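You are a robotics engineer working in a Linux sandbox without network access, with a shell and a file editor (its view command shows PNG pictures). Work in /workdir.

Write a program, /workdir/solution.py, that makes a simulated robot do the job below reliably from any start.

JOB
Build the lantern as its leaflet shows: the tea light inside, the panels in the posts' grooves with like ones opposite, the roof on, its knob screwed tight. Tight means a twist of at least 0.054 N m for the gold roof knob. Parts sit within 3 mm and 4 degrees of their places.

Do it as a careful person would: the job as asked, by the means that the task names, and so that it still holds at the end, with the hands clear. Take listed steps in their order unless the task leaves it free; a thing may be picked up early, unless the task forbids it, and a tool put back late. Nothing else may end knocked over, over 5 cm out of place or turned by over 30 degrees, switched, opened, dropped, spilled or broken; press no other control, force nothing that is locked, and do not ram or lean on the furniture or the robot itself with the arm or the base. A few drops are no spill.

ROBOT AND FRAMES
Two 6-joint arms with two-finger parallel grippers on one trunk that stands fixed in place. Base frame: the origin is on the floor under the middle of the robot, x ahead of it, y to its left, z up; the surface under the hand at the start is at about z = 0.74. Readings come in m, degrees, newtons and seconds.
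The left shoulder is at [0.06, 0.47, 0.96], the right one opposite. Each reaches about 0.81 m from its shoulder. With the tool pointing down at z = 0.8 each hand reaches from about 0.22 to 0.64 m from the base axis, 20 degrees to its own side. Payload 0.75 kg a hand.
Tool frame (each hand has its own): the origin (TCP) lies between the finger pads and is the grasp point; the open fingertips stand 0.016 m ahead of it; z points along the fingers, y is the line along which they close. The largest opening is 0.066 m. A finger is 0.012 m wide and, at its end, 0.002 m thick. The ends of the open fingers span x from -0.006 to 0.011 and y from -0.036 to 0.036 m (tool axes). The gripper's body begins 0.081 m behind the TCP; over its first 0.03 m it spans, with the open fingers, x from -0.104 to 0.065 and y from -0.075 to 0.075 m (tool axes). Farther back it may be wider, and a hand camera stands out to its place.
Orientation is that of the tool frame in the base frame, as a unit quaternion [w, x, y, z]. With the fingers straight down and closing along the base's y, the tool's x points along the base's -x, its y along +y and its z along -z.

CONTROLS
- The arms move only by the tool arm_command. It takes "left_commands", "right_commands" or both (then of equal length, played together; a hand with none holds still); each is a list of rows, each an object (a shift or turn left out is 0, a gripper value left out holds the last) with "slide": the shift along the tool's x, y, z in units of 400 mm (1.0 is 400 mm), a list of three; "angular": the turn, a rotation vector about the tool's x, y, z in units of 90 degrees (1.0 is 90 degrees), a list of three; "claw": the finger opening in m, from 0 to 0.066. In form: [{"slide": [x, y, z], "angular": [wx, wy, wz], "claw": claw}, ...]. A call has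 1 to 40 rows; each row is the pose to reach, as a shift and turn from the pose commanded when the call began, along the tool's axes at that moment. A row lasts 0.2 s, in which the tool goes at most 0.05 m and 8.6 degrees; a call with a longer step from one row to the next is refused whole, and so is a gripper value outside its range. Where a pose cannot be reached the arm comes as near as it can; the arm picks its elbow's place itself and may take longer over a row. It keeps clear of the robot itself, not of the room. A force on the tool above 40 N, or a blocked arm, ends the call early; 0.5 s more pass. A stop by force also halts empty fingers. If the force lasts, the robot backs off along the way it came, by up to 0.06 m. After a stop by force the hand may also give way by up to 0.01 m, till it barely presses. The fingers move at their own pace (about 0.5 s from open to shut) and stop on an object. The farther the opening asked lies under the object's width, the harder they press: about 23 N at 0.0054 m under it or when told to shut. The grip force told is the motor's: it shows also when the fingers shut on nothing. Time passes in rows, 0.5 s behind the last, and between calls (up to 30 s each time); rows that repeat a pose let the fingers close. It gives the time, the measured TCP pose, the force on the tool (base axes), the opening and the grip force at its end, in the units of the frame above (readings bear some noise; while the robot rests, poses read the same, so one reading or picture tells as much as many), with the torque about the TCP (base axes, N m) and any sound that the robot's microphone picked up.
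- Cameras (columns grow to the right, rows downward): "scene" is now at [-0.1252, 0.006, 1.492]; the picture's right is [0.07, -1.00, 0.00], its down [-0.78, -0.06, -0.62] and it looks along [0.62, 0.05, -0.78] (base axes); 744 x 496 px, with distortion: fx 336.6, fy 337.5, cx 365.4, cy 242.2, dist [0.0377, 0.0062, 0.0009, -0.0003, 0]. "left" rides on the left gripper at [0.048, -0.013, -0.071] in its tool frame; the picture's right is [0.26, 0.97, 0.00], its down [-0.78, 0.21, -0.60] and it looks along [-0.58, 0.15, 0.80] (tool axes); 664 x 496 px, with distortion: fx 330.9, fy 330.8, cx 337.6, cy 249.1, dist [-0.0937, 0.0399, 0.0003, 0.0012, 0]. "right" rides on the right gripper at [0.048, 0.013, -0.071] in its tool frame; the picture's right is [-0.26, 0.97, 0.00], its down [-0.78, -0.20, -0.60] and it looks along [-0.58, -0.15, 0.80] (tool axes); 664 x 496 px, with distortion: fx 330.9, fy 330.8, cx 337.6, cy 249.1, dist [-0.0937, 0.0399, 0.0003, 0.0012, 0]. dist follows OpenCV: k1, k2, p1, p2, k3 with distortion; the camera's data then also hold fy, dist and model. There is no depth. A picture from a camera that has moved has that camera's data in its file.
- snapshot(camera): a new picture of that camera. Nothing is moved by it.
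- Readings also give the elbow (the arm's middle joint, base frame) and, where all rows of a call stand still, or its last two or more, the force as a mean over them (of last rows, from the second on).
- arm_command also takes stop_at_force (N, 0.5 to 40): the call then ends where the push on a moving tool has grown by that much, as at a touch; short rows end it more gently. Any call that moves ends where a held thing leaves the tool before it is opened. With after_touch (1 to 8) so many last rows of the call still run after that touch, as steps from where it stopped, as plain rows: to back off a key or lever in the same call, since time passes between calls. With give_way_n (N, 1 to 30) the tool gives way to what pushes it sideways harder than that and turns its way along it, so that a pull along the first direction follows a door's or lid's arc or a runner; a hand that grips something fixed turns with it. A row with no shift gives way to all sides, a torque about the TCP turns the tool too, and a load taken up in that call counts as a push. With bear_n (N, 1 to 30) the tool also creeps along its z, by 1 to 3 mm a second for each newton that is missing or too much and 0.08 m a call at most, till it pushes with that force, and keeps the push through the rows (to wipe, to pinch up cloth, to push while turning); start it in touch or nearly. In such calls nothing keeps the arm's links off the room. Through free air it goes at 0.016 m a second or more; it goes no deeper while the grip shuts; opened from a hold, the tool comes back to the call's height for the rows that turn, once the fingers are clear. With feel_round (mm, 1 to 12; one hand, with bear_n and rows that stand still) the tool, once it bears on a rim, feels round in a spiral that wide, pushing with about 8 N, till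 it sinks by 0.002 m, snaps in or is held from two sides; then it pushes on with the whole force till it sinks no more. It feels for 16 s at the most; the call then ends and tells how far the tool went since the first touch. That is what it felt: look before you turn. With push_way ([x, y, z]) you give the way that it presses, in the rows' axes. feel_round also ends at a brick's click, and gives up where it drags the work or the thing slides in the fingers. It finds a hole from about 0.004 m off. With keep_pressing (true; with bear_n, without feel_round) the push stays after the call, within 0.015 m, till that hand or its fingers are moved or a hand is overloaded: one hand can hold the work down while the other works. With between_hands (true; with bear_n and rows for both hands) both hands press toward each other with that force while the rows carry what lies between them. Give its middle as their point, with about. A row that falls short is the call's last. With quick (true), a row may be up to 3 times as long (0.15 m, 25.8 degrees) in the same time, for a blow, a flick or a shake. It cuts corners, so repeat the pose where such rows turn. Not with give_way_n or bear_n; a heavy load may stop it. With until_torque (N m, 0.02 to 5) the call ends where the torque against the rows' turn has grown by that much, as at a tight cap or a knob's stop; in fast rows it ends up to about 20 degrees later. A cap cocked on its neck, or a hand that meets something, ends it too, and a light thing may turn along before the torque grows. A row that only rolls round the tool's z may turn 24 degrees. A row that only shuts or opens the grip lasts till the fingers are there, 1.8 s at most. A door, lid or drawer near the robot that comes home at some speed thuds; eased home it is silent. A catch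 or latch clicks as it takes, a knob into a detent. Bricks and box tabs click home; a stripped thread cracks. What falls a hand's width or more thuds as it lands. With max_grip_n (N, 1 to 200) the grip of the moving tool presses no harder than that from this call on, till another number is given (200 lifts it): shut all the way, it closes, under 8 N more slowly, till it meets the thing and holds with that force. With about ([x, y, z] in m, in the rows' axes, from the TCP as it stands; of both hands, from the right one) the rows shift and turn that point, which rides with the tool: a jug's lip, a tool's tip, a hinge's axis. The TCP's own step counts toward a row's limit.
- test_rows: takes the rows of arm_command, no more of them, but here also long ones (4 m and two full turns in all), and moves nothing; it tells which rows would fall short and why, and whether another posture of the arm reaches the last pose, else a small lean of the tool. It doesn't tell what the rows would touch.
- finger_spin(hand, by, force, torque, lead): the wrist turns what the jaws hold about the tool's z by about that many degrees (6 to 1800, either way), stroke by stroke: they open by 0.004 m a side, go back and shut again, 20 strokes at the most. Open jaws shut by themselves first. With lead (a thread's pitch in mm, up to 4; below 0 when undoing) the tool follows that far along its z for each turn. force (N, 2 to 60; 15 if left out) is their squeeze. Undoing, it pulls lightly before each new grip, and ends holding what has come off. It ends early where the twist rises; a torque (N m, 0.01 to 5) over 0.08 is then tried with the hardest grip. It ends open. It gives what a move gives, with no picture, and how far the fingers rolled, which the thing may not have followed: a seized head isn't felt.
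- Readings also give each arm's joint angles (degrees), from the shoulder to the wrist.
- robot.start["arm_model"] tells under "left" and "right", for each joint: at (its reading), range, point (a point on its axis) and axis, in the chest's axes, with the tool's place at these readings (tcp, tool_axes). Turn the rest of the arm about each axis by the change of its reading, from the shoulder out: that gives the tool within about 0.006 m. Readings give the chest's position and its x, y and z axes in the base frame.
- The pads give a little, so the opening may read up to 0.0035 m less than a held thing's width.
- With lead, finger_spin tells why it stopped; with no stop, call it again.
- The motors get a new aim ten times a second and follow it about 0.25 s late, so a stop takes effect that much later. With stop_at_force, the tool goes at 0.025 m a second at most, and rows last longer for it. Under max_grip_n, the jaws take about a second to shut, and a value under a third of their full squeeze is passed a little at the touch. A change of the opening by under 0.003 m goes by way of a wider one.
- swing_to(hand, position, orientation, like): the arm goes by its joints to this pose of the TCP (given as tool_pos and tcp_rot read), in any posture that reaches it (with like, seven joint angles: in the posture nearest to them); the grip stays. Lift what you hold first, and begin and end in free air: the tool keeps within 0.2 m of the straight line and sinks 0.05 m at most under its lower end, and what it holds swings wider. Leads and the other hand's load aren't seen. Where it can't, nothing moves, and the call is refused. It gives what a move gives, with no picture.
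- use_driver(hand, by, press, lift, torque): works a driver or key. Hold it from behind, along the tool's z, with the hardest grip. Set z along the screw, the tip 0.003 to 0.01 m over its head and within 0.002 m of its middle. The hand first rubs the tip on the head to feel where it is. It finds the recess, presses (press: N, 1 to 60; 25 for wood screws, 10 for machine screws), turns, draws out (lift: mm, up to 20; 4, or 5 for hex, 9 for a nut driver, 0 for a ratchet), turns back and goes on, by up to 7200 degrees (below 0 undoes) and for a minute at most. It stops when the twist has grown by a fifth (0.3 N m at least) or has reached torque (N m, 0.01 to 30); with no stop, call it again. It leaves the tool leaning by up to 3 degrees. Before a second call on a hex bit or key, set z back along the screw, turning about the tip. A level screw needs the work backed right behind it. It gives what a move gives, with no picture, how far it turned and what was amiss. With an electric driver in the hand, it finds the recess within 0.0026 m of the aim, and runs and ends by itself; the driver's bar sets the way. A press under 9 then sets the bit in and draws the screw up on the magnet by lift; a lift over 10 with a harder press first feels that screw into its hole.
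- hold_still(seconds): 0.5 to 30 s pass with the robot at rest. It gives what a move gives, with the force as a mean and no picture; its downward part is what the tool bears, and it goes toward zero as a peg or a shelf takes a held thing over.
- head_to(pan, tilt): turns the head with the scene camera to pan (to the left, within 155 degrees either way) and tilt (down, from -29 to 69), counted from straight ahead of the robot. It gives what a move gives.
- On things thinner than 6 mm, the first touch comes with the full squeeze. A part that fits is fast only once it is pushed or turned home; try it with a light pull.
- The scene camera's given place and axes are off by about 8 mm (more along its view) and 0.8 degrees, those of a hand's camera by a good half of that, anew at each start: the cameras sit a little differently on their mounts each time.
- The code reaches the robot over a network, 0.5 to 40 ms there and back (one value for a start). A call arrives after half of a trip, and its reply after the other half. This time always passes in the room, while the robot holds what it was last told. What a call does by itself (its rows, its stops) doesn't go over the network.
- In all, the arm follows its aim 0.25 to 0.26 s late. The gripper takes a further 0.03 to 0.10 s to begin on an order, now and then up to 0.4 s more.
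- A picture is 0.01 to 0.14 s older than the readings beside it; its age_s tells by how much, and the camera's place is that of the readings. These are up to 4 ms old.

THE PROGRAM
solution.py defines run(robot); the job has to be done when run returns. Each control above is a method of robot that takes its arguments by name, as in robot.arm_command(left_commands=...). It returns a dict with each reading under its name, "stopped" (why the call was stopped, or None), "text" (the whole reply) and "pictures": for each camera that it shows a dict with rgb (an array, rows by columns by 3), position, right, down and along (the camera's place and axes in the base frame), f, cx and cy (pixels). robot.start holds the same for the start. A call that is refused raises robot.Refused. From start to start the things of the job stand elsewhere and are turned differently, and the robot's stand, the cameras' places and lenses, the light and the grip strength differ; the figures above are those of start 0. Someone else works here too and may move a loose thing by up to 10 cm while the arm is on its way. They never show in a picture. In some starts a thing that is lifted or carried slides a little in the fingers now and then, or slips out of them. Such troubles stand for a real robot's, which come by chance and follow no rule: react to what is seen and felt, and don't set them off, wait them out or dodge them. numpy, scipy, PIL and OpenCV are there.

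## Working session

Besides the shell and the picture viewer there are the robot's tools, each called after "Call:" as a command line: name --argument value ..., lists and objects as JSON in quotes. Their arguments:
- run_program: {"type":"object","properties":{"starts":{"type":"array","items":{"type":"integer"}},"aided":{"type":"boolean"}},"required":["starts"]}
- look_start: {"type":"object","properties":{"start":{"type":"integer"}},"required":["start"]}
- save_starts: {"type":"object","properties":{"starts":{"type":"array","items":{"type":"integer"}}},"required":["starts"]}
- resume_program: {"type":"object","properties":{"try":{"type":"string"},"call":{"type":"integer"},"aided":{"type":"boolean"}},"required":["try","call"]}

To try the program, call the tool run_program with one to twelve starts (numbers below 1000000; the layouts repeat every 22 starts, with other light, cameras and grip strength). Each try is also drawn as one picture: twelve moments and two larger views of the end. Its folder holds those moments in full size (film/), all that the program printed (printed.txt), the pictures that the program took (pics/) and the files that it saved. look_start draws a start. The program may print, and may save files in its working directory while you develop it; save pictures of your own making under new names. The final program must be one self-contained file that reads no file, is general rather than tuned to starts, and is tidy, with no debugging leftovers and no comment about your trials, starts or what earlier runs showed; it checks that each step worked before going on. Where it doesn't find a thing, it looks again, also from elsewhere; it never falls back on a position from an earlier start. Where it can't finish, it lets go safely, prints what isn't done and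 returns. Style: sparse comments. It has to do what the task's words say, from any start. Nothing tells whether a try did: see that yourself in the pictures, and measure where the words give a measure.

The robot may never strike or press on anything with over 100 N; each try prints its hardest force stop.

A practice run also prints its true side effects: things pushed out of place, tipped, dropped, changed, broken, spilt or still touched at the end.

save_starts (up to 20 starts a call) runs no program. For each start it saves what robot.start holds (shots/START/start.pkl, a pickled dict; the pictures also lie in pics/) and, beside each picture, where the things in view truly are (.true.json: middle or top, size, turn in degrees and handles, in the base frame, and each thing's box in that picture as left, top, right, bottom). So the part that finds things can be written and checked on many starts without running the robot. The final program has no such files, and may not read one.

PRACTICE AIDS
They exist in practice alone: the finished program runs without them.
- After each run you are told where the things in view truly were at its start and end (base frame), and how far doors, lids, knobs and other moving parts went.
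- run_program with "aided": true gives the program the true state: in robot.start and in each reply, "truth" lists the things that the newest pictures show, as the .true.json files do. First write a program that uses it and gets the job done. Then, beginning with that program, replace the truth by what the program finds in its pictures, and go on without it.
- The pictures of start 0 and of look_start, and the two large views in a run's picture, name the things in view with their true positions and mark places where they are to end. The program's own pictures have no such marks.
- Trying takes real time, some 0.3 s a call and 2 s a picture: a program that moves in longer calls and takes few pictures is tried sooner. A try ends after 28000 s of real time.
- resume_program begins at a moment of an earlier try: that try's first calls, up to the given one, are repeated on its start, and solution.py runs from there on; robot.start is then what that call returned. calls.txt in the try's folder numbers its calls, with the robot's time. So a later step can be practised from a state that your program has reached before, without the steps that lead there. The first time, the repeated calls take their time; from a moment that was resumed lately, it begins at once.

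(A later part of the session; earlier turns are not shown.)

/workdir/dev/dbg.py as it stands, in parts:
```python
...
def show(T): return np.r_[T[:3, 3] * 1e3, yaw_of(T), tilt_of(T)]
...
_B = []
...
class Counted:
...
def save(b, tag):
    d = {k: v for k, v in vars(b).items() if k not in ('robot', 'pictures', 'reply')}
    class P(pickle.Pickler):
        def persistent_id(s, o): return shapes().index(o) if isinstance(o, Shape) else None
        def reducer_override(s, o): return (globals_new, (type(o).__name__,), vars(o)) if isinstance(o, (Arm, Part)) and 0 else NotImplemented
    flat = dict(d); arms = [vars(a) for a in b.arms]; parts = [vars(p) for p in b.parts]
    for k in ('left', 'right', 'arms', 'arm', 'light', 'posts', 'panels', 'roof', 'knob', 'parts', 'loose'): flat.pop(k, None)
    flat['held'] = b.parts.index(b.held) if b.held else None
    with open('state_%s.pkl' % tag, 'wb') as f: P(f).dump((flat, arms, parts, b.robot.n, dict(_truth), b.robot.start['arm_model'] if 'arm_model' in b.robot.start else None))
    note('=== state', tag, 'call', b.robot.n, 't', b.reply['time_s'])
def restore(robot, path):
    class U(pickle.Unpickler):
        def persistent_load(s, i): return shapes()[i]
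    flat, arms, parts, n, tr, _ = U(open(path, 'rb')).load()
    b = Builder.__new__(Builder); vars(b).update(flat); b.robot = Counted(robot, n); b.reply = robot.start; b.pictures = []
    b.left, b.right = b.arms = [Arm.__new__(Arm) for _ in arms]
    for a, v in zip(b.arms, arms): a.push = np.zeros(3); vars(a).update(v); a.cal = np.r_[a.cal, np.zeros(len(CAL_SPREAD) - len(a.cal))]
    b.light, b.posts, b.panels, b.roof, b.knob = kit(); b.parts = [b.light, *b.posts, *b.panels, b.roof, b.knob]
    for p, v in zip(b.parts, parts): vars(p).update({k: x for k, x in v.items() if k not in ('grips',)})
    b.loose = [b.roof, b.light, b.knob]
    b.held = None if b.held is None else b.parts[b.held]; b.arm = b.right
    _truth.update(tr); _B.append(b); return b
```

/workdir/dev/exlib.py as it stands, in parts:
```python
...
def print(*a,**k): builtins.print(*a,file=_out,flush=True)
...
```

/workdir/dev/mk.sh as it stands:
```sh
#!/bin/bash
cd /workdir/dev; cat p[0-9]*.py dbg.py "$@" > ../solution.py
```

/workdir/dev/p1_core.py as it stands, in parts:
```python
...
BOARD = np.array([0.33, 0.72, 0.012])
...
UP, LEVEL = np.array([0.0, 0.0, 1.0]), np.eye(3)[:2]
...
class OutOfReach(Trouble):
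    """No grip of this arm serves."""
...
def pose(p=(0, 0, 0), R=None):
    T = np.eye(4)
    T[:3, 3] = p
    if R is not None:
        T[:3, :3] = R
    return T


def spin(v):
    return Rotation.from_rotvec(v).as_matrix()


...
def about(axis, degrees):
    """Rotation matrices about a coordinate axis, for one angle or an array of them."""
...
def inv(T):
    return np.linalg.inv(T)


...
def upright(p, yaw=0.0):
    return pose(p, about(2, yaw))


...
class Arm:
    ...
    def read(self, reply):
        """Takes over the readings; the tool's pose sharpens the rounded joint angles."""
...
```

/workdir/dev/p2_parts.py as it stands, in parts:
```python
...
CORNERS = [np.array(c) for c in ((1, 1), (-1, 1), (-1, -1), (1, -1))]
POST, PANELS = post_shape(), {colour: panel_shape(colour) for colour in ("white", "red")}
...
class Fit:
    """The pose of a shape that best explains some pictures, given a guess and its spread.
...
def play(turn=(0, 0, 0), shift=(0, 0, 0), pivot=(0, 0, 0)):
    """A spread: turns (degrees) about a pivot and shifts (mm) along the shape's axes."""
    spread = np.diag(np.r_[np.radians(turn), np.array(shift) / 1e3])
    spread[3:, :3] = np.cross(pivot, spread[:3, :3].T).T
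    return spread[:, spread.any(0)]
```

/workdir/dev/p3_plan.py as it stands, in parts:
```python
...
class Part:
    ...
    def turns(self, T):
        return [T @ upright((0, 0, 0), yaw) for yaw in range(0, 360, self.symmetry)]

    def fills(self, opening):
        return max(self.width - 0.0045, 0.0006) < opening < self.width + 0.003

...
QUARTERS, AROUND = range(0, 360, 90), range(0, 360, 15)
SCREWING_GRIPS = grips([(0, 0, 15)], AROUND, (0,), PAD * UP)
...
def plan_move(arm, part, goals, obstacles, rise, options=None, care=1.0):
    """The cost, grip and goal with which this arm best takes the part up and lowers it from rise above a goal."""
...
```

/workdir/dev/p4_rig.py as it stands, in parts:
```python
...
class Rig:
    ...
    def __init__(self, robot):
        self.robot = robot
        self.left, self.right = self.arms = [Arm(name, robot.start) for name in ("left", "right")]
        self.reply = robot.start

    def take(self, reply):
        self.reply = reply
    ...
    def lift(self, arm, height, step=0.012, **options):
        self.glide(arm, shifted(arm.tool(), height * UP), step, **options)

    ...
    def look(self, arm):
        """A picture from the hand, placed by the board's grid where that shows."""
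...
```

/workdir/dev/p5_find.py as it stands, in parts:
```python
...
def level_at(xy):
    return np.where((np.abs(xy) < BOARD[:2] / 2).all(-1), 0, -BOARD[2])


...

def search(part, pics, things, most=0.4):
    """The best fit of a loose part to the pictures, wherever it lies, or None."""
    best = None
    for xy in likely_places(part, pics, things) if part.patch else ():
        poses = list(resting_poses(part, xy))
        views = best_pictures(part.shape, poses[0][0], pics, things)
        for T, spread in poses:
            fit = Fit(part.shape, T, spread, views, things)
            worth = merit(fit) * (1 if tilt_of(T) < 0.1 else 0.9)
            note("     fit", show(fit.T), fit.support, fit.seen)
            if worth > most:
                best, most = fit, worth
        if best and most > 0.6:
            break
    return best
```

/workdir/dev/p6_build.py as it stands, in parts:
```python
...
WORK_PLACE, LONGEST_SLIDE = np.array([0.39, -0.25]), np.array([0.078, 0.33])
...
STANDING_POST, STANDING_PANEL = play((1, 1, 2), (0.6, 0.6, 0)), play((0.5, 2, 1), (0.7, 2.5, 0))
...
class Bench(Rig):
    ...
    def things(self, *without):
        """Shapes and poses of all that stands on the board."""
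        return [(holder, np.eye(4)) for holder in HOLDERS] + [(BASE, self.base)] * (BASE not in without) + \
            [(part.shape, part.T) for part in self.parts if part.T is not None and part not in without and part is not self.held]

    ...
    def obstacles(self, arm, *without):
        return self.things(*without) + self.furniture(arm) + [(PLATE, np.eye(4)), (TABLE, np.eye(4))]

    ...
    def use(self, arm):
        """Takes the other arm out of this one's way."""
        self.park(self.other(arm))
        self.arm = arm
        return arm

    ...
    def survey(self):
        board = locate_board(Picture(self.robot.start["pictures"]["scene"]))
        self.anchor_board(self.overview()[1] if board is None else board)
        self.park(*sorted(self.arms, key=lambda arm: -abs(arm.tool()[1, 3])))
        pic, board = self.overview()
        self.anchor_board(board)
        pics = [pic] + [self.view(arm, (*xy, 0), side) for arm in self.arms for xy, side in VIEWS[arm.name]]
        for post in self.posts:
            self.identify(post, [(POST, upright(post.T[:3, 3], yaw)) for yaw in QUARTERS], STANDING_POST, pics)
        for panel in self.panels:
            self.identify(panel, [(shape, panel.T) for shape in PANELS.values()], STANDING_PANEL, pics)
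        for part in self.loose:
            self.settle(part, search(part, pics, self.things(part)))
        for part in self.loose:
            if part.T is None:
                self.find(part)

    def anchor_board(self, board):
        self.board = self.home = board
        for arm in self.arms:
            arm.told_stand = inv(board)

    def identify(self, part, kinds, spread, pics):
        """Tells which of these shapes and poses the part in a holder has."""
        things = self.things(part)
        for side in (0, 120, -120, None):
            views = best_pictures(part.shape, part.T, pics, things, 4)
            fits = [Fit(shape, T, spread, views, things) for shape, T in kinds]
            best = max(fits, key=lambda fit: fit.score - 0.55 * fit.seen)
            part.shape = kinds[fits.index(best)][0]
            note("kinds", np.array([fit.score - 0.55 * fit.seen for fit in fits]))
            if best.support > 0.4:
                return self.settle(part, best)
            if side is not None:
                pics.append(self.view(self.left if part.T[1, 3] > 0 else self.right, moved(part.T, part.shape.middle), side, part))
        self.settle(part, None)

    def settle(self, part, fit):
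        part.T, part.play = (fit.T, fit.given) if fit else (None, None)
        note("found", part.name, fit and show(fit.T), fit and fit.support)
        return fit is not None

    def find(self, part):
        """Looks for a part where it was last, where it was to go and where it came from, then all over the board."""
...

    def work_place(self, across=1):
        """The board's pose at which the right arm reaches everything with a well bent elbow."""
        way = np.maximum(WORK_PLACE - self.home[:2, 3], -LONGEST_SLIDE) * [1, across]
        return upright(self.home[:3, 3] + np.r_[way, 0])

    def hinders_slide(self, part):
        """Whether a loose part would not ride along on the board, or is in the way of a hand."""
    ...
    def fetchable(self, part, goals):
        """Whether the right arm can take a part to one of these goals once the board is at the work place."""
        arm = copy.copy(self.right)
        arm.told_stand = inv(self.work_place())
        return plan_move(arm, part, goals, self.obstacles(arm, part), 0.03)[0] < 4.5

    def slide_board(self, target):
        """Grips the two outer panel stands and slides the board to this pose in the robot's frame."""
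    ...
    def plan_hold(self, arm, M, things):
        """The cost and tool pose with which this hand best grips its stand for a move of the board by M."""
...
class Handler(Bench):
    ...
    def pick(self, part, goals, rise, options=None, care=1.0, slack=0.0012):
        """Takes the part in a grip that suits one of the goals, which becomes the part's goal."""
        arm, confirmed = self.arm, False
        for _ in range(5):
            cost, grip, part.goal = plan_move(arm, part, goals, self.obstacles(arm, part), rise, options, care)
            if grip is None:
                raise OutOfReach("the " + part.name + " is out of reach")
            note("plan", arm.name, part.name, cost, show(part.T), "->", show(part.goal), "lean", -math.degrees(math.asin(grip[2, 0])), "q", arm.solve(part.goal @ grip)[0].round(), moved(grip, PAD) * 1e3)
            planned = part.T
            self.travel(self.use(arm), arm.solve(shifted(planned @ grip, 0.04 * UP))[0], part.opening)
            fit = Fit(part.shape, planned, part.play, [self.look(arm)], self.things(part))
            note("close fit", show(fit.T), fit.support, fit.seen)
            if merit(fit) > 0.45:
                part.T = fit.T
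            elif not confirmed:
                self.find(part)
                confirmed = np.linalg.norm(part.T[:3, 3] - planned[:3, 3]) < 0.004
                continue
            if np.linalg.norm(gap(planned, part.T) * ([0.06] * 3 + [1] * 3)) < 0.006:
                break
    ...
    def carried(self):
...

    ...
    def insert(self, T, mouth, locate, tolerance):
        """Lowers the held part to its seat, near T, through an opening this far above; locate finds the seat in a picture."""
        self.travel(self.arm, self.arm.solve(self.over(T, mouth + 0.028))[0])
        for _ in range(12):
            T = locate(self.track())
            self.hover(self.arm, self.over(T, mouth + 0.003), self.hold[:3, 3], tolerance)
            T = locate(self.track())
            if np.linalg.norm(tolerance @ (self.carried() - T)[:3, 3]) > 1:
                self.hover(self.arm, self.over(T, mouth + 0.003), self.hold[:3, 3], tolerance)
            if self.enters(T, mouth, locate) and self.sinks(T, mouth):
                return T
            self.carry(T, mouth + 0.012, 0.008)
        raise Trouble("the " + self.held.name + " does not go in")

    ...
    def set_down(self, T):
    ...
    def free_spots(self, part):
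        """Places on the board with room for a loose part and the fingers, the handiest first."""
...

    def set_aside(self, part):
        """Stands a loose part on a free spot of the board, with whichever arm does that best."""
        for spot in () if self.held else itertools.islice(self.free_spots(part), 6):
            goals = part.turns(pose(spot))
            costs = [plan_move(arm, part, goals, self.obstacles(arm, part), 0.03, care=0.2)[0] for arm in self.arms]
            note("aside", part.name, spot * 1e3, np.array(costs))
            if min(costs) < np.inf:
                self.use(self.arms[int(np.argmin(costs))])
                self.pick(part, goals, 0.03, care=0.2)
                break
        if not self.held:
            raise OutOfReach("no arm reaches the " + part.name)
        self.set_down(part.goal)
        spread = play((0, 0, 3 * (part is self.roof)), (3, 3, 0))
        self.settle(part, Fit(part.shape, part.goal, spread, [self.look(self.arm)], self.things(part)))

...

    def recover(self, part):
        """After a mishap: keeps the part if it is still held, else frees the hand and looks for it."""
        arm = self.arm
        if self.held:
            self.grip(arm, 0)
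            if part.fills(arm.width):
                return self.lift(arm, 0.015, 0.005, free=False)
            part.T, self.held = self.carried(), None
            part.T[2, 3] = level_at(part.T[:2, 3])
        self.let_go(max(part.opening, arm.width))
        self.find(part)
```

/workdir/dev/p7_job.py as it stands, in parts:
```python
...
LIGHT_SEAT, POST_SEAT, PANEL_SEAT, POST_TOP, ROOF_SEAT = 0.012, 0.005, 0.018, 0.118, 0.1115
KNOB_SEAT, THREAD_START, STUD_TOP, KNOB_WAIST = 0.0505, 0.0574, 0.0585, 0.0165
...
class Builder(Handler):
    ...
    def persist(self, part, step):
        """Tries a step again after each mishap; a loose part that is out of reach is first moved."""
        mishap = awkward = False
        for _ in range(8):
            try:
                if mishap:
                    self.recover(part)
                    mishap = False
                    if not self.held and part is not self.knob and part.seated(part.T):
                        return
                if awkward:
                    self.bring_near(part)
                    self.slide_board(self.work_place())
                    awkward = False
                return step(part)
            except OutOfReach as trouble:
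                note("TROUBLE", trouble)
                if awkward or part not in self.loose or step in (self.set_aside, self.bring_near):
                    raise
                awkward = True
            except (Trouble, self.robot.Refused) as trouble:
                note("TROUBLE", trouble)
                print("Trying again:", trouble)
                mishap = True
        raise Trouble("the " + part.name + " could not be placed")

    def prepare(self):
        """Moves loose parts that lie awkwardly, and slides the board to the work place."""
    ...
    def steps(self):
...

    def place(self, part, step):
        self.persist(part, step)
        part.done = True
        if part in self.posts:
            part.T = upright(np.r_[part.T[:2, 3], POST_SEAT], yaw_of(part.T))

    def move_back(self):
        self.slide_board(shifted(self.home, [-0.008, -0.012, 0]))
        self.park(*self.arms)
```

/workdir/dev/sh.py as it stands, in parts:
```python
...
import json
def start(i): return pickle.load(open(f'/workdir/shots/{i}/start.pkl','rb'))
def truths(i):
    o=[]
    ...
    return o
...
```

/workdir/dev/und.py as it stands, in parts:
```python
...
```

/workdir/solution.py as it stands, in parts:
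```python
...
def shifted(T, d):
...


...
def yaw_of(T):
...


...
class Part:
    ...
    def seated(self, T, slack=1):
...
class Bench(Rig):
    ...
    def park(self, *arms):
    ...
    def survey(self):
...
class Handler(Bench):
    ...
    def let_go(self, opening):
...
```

```bash
cd /workdir/dev; python3 - <<'E'
import re
def sub(f,a,b):
    s=open(f).read(); assert s.count(a)==1,(f,a,s.count(a)); open(f,'w').write(s.replace(a,b))
sub('p3_plan.py','''    def fills(self, opening):''','''    def lookalikes(self, T):
        """The poses, T first, in which the part has the same outline as at T."""
        return [T @ upright((0, 0, 0), yaw) for yaw in (QUARTERS if self.shape is POST else (0,))]

    def fills(self, opening):''')
sub('p5_find.py','''def search(part''','''def evidence(fit):
    return fit.score - 0.55 * fit.seen


def search(part''')
sub('p6_build.py','''            self.identify(post, [(POST, upright(post.T[:3, 3], yaw)) for yaw in QUARTERS], STANDING_POST, pics)''',
'''            self.identify(post, [(POST, T) for T in post.lookalikes(post.T)], STANDING_POST, pics)''')
sub('p6_build.py','''            best = max(fits, key=lambda fit: fit.score - 0.55 * fit.seen)
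            part.shape = kinds[fits.index(best)][0]
            note("kinds", np.array([fit.score - 0.55 * fit.seen for fit in fits]))
            if best.support > 0.4:
''','''            second, best = sorted(fits, key=evidence)[-2:]
            part.shape = kinds[fits.index(best)][0]
            note("kinds", np.array([evidence(fit) for fit in fits]))
            if best.support > 0.4 and (evidence(best) > evidence(second) + 20 or side is None):
''')
sub('p6_build.py','''            fit = Fit(part.shape, planned, part.play, [self.look(arm)], self.things(part))
            note("close fit"''','''            pics = [self.look(arm)]
            fits = [Fit(part.shape, T, part.play, pics, self.things(part)) for T in part.lookalikes(planned)]
            fit = max(fits, key=lambda fit: evidence(fit) + 4 * (fit is fits[0]))
            note("close fit"''')
sub('p6_build.py','''    def work_place(self, across=1):
        """The board's pose at which the right arm reaches everything with a well bent elbow."""
        way = np.maximum(WORK_PLACE - self.home[:2, 3], -LONGEST_SLIDE) * [1, across]
        return upright(self.home[:3, 3] + np.r_[way, 0])
''','''    def work_place(self, share=(1, 1)):
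        """The board's pose at which the right arm reaches everything with a well bent elbow, or a share of the way there."""
        way = np.maximum(WORK_PLACE - self.home[:2, 3], -LONGEST_SLIDE) * share
        return upright(self.home[:3, 3] + np.r_[way, 0])

    def arms_at(self, board):
        """The arms as they would stand to the board in this pose."""
        arms = [copy.copy(arm) for arm in self.arms]
        for arm in arms:
            arm.told_stand = inv(board)
        return arms
''')
sub('p6_build.py','''        arm = copy.copy(self.right)
        arm.told_stand = inv(self.work_place())
''','''        arm = self.arms_at(self.work_place())[1]
''')
s=open('p6_build.py').read()
a=s.index('    def set_aside(self, part):'); b=s.index('    def recover(self, part):')
s=s[:a]+'''    def plan_aside(self, part, arms, spots=6):
        """The cost, arm and goals with which a loose part is best stood on a free spot of the board."""
        for spot in itertools.islice(self.free_spots(part), spots):
            goals = part.turns(pose(spot))
            costs = [plan_move(arm, part, goals, self.obstacles(arm, part), 0.03, care=0.2)[0] for arm in arms]
            note("aside", part.name, spot * 1e3, np.array(costs))
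            if min(costs) < np.inf:
                return min(costs), arms[int(np.argmin(costs))], goals
        return np.inf, None, None

    def set_aside(self, part):
        if not self.held:
            _, arm, goals = self.plan_aside(part, self.arms)
            if arm is None:
                raise OutOfReach("no arm reaches the " + part.name)
            self.use(arm)
            self.pick(part, goals, 0.03, care=0.2)
        self.set_down(part.goal)
        spread = play((0, 0, 3 * (part is self.roof)), (3, 3, 0))
        self.settle(part, Fit(part.shape, part.goal, spread, [self.look(self.arm)], self.things(part)))

    def station_for(self, part):
        """A pose of the board in which an arm can move this part; the way there should not tip it over an edge."""
        brink = np.sign(part.T[:2, 3]) * (np.abs(part.T[:2, 3]) > BOARD[:2] / 2 - 0.008)
        best, least = None, np.inf
        for share in itertools.product((0, 1), (0, 0.25, 0.5, 0.75, 1)):
            board = self.work_place(share)
            way = (inv(self.board) @ board)[:2, 3]
            cost = 10 * np.linalg.norm(way) + 100 * abs(way @ brink)
            if np.linalg.norm(way) > 0.03 and cost < least:
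                cost += self.plan_aside(part, self.arms_at(board), 2)[0]
                if cost < least:
                    best, least = board, cost
        if best is None:
            raise OutOfReach("no arm reaches the " + part.name)
        return best

    def bring_near(self, part):
        """Sets a part aside, if need be after sliding the board to where an arm reaches it."""
        for _ in range(2):
            with contextlib.suppress(OutOfReach):
                return self.set_aside(part)
            self.slide_board(self.station_for(part))
            self.find(part)
        self.set_aside(part)

'''+s[b:]
open('p6_build.py','w').write(s)
sub('p6_build.py','for _ in range(12):\n            T = locate','for _ in range(6):\n            T = locate')
sub('p6_build.py','''            if part.fills(arm.width):
                return self.lift(arm, 0.015, 0.005, free=False)
''','''            if part.fills(arm.width):
                if self.carried()[2, 3] < POST_TOP + 0.02:
                    self.lift(arm, 0.015, 0.005, free=False)
                return
''')
E
cat > t_stage.py <<'E'
exec(open('sh.py').read())
import time
def note(*a): pass
def make(i):
    class R: pass
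    r=R(); r.start=start(i); b=Builder(r); B=board(i); b.anchor_board(upright(B))
    for part,n in ((b.roof,'lantern roof'),(b.light,'tea light'),(b.knob,'knob')):
        t=[t for t in truths(i) if n in t['name']]
        if not t: print('  no truth',n); continue
        t=t[0]; c=np.array(t['centre'])-B
        R=about(2,t['yaw'])
        if t['tilt']>1:
            over=np.abs(c[:2])-BOARD[:2]/2; d=np.r_[np.sign(c[:2])*(over==over.max()),0]
            R=spin(np.cross(UP,d)*math.radians(t['tilt']))@R
        part.T=pose(c-R@part.shape.middle,R)
        if t['tilt']<=1: part.T[2,3]=level_at(c[:2])
    for k,p in enumerate(b.panels): p.shape=PANELS['white' if k<2 else 'red']
    return b
def go(b,W):
    b.board=W
    for a in b.arms: a.told_stand=inv(W)
def aside(b,part):
    c,arm,goals=b.plan_aside(part,b.arms)
    if arm is None: return ' %s %s NO ASIDE;'%(part.name,show(part.T).round())
    s=' %s %s->%s %s %.1f;'%(part.name,show(part.T).round(),(goals[0][:2,3]*1e3).round(),arm.name,c); part.T=plan_move(arm,part,goals,b.obstacles(arm,part),0.03,care=0.2)[2]; return s
if __name__=='__main__':
  for i in map(int,sys.argv[1:]) if sys.argv[1:] else range(22):
    t0=time.time(); b=make(i); s='%d'%i
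    for rnd in (0,1):
      for part in b.loose:
        if part.T is not None and (b.hinders_slide(part) or part is b.light and not b.fetchable(part,b.light.turns(b.base@pose(UP*LIGHT_SEAT)))):
            r=aside(b,part)
            if 'NO' in r:
                if not rnd: continue
                W=b.station_for(part); s+=' STATION %s'%((inv(b.board)@W)[:2,3]*1e3).round(); s+=' holds %s'%np.array([b.plan_hold(a,inv(b.board)@W,b.things())[0] for a in b.arms]).round(1); go(b,W)
                r=aside(b,part)
            s+=r
    W=b.work_place(); M=inv(b.board)@W
    s+=' holds %s'%np.array([b.plan_hold(a,M,b.things())[0] for a in b.arms]).round(1)
    go(b,W)
    def tryit(part,goals,rise,opt=None):
        global s
        if part.T is None: return
        c=plan_move(b.right,part,goals,b.obstacles(b.right,part),rise,opt)[0]
        if c==np.inf: s+=' LAZY'+aside(b,part); c=plan_move(b.right,part,goals,b.obstacles(b.right,part),rise,opt)[0]
        s+=' %s %.1f'%(part.name,c); part.T=goals[0]
    tryit(b.light,b.light.turns(b.base@pose(UP*LIGHT_SEAT)),0.026)
    for k,p in enumerate(b.posts): p.T=b.base@upright(np.r_[0.042*CORNERS[k],POST_SEAT],90*k)
    for k,p in enumerate(b.panels): p.T=b.base@upright((0,0,0),90*k)@pose((0.042,0,PANEL_SEAT))
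    tryit(b.roof,b.roof.turns(b.base@pose(UP*ROOF_SEAT)),0.0265)
    tryit(b.knob,b.knob.turns(b.roof.T@pose(UP*STUD_TOP)),0.02,SCREWING_GRIPS)
    print(s,'%.0fs'%(time.time()-t0),flush=True)
E
python3 und.py; python3 t_stage.py
```

```text
unknown attrs set()
0 holds [1.8 0.7] tea light 2.0 roof 2.0 knob 2.4 16s
1 STATION [ -10. -270.] holds [1.8 0.6] knob [158. 110.   0. -53.   0.]->[-90.  60.] right 3.3; holds [0.7 0.6] tea light 2.1 roof 1.9 knob 2.2 23s
2 STATION [-60.   0.] holds [1.8 0.6] tea light [157. 237.   0.  91.   0.]->[-90.   0.] left 1.0; holds [0.6 0.6] tea light 1.9 roof 2.1 knob 2.2 23s
3 STATION [   0. -110.] holds [1.8 0.6] knob [164. -53.   0. -60.   0.]->[-70. 100.] right 2.0; holds [0.8 0.6] tea light 1.9 roof 2.0 knob 2.1 15s
4 tea light [-171. -137.   -4.  124.   28.]->[-90.   0.] right 1.0; holds [2.  0.8] tea light 2.1 roof 2.9 knob 2.9 15s
5 holds [1.8 0.6] tea light 2.0 roof 2.1 LAZY knob [  -9. -114.    0.  -36.    0.]->[-90.  60.] right 0.7; knob 2.2 20s
6 tea light [-172.  224.   -4.   52.   27.]->[-90.   0.] left 1.0; holds [1.8 0.7] tea light 2.0 roof 2.1 knob 2.3 14s
7 holds [1.8 0.6] tea light 2.0 roof 2.0 knob 2.7 17s
8 tea light [-174. -102.   -4. -173.   26.]->[-90.   0.] right 1.0; holds [1.8 0.7] tea light 2.0 roof 2.0 LAZY knob [  6. 117.   0. 137.   0.]->[-90.  60.] right 0.9; knob 2.3 14s
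9 holds [1.8 0.6] tea light 1.9 roof 1.9 knob 2.2 15s
10 knob [-186.   27.  -12. -175.    0.]->[-90.  60.] left 1.1; STATION [-78.   0.] holds [1.9 0.8] tea light [124. 339.   0. -52.   0.]->[-90. -20.] left 1.1; holds [0.7 0.7] tea light 2.1 roof 2.3 knob 2.7 23s
11 holds [1.8 0.6] tea light 2.0 roof 2.0 knob 2.2 16s
12 holds [1.9 0.7] tea light 2.0 roof 1.9 knob 2.5 15s
13 holds [1.9 0.7] tea light 2.1 roof 2.3 knob 2.4 15s
14 roof [ -26.  258.    0. -105.    0.]->[-90. 180.] left 0.7; knob [-162. -288.    0. -111.    0.]->[-90.  60.] right 1.3; holds [1.8 0.7] tea light 2.2 roof 1.9 knob 2.3 14s
15 roof [-129.  330.   -1. -176.    7.]->[-90. 180.] left 0.7; tea light [ 118.  255.    0. -128.    0.]->[-90.   0.] left 1.7; holds [1.8 0.6] tea light 1.9 roof 1.9 knob 2.2 20s
  no truth knob
16 holds [1.8 0.6] tea light 1.9 roof 2.1 11s
17 holds [1.8 1.4] tea light 2.0 roof 2.0 knob 2.2 17s
18 roof [-135.  319.   -1.  -90.    6.]->[-110.  180.] left 0.7; holds [1.8 0.7] tea light 2.0 roof 1.9 knob 2.5 14s
19 holds [1.8 0.6] tea light 1.9 roof 1.9 LAZY knob [   7. -125.    0.   93.    0.]->[-90.  60.] right 0.7; knob 2.2 16s
20 holds [1.9 0.8] tea light 2.0 roof 2.5 knob 2.3 17s
21 tea light [120. 329.   0. -64.   0.]->[-90.   0.] left 1.9; holds [2.6 1.1] tea light 1.9 roof 2.3 knob 2.2 18s
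```

```bash
cd /workdir/dev; python3 - <<'E'
s=open('p7_job.py').read()
a=s.index('    def place(self, part, step):')
s=s[:a]+'''    def place(self, part, step):
        self.persist(part, step)
        part.done = True
        if part in self.posts:
            part.T = upright(np.r_[part.T[:2, 3], POST_SEAT], yaw_of(part.T))

    def build(self):
        self.survey()
        mark(self, "survey")
        self.prepare()
        mark(self, "in")
        for part, step in self.steps():
            self.place(part, step)
            mark(self, part.name.split()[-1] + str(sum(p.done for p in self.parts)))
        if not self.roof.seated(self.roof.T):
            self.roof.done, self.knob.T = False, None
            self.place(self.roof, self.put_roof)
            self.knob.T = self.roof.T @ pose(KNOB_SEAT * UP)

    def put_back(self):
        if self.held:
            self.set_down(self.held.origin)

    def free_hand(self):
        if self.held or self.arm.width < 0.06:
            self.let_go(min(self.arm.width + 0.016, 0.066))

    def move_back(self):
        self.slide_board(shifted(self.home, [-0.008, -0.012, 0]))

    def withdraw(self):
        """Empties the hand, returns the board to its place and takes the arms away."""
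        for step in (self.put_back, self.free_hand, self.move_back, lambda: self.park(*self.arms)):
            try:
                step()
            except self.mishaps as trouble:
                note("TROUBLE", trouble)
                print("Not done while withdrawing:", trouble)
        mark(self, "back")


def run(robot):
    builder = Builder(robot)
    try:
        builder.build()
    except builder.mishaps as trouble:
        note("STOPPED", trouble)
        print("Stopped:", trouble)
    if builder.home is not None:
        builder.withdraw()
    missing = [part.name for part in builder.parts if not part.done]
    print("Not in place: " + ", ".join(missing) if missing else "The lantern is built.")
'''
s=s.replace("except (Trouble, self.robot.Refused) as trouble:","except self.mishaps as trouble:")
open('p7_job.py','w').write(s)
s=open('p4_rig.py').read()
s=s.replace('''        self.reply = robot.start
''','''        self.reply = robot.start
        self.mishaps = (Trouble, robot.Refused, np.linalg.LinAlgError)
''')
open('p4_rig.py','w').write(s)
s=open('dbg.py').read()
s=s.replace("('robot', 'pictures', 'reply')","('robot', 'pictures', 'reply', 'mishaps')").replace("b.reply = robot.start; b.pictures = []","b.reply = robot.start; b.mishaps = (Trouble, robot.Refused, np.linalg.LinAlgError)")
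s+='''def mark(b, tag): save(b, tag)
'''
open('dbg.py','w').write(s)
open('e14.py','w').write('''
_run = run
_init = Builder.__init__
def _hook(s, robot): _init(s, robot); _B.append(s)
Builder.__init__ = _hook
def run(robot):
    try: _run(Counted(robot))
    except Exception:
        import traceback; note(traceback.format_exc()); raise
''')
E
cat und.py; python3 und.py; ./mk.sh e14.py; tail -12 ../solution.py
```

```text
import ast,builtins,symtable
src=open('/workdir/solution.py').read()
g={}; exec(compile(src,'s','exec'),g)
def walk(t):
    for s in t.get_symbols():
        if s.is_global() and s.is_referenced() and s.get_name() not in g and not hasattr(builtins,s.get_name()) and t.get_name()!='top' and s.get_name()!='globals_new': print('undefined',s.get_name(),t.get_name())
    for c in t.get_children(): walk(c)
walk(symtable.symtable(src,'s','exec'))
import re
meths=set(re.findall(r'def (\w+)',src))|set(re.findall(r'self\.(\w+)(?:, self\.\w+)* =',src))|set(re.findall(r'self\.(\w+),',src))
print('unknown attrs',set(re.findall(r'self\.(\w+)\(',src))-meths)
unknown attrs set()
    b.held = None if b.held is None else b.parts[b.held]; b.arm = b.right
    _truth.update(tr); _B.append(b); return b
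def mark(b, tag): save(b, tag)

_run = run
_init = Builder.__init__
def _hook(s, robot): _init(s, robot); _B.append(s)
Builder.__init__ = _hook
def run(robot):
    try: _run(Counted(robot))
    except Exception:
        import traceback; note(traceback.format_exc()); raise
```

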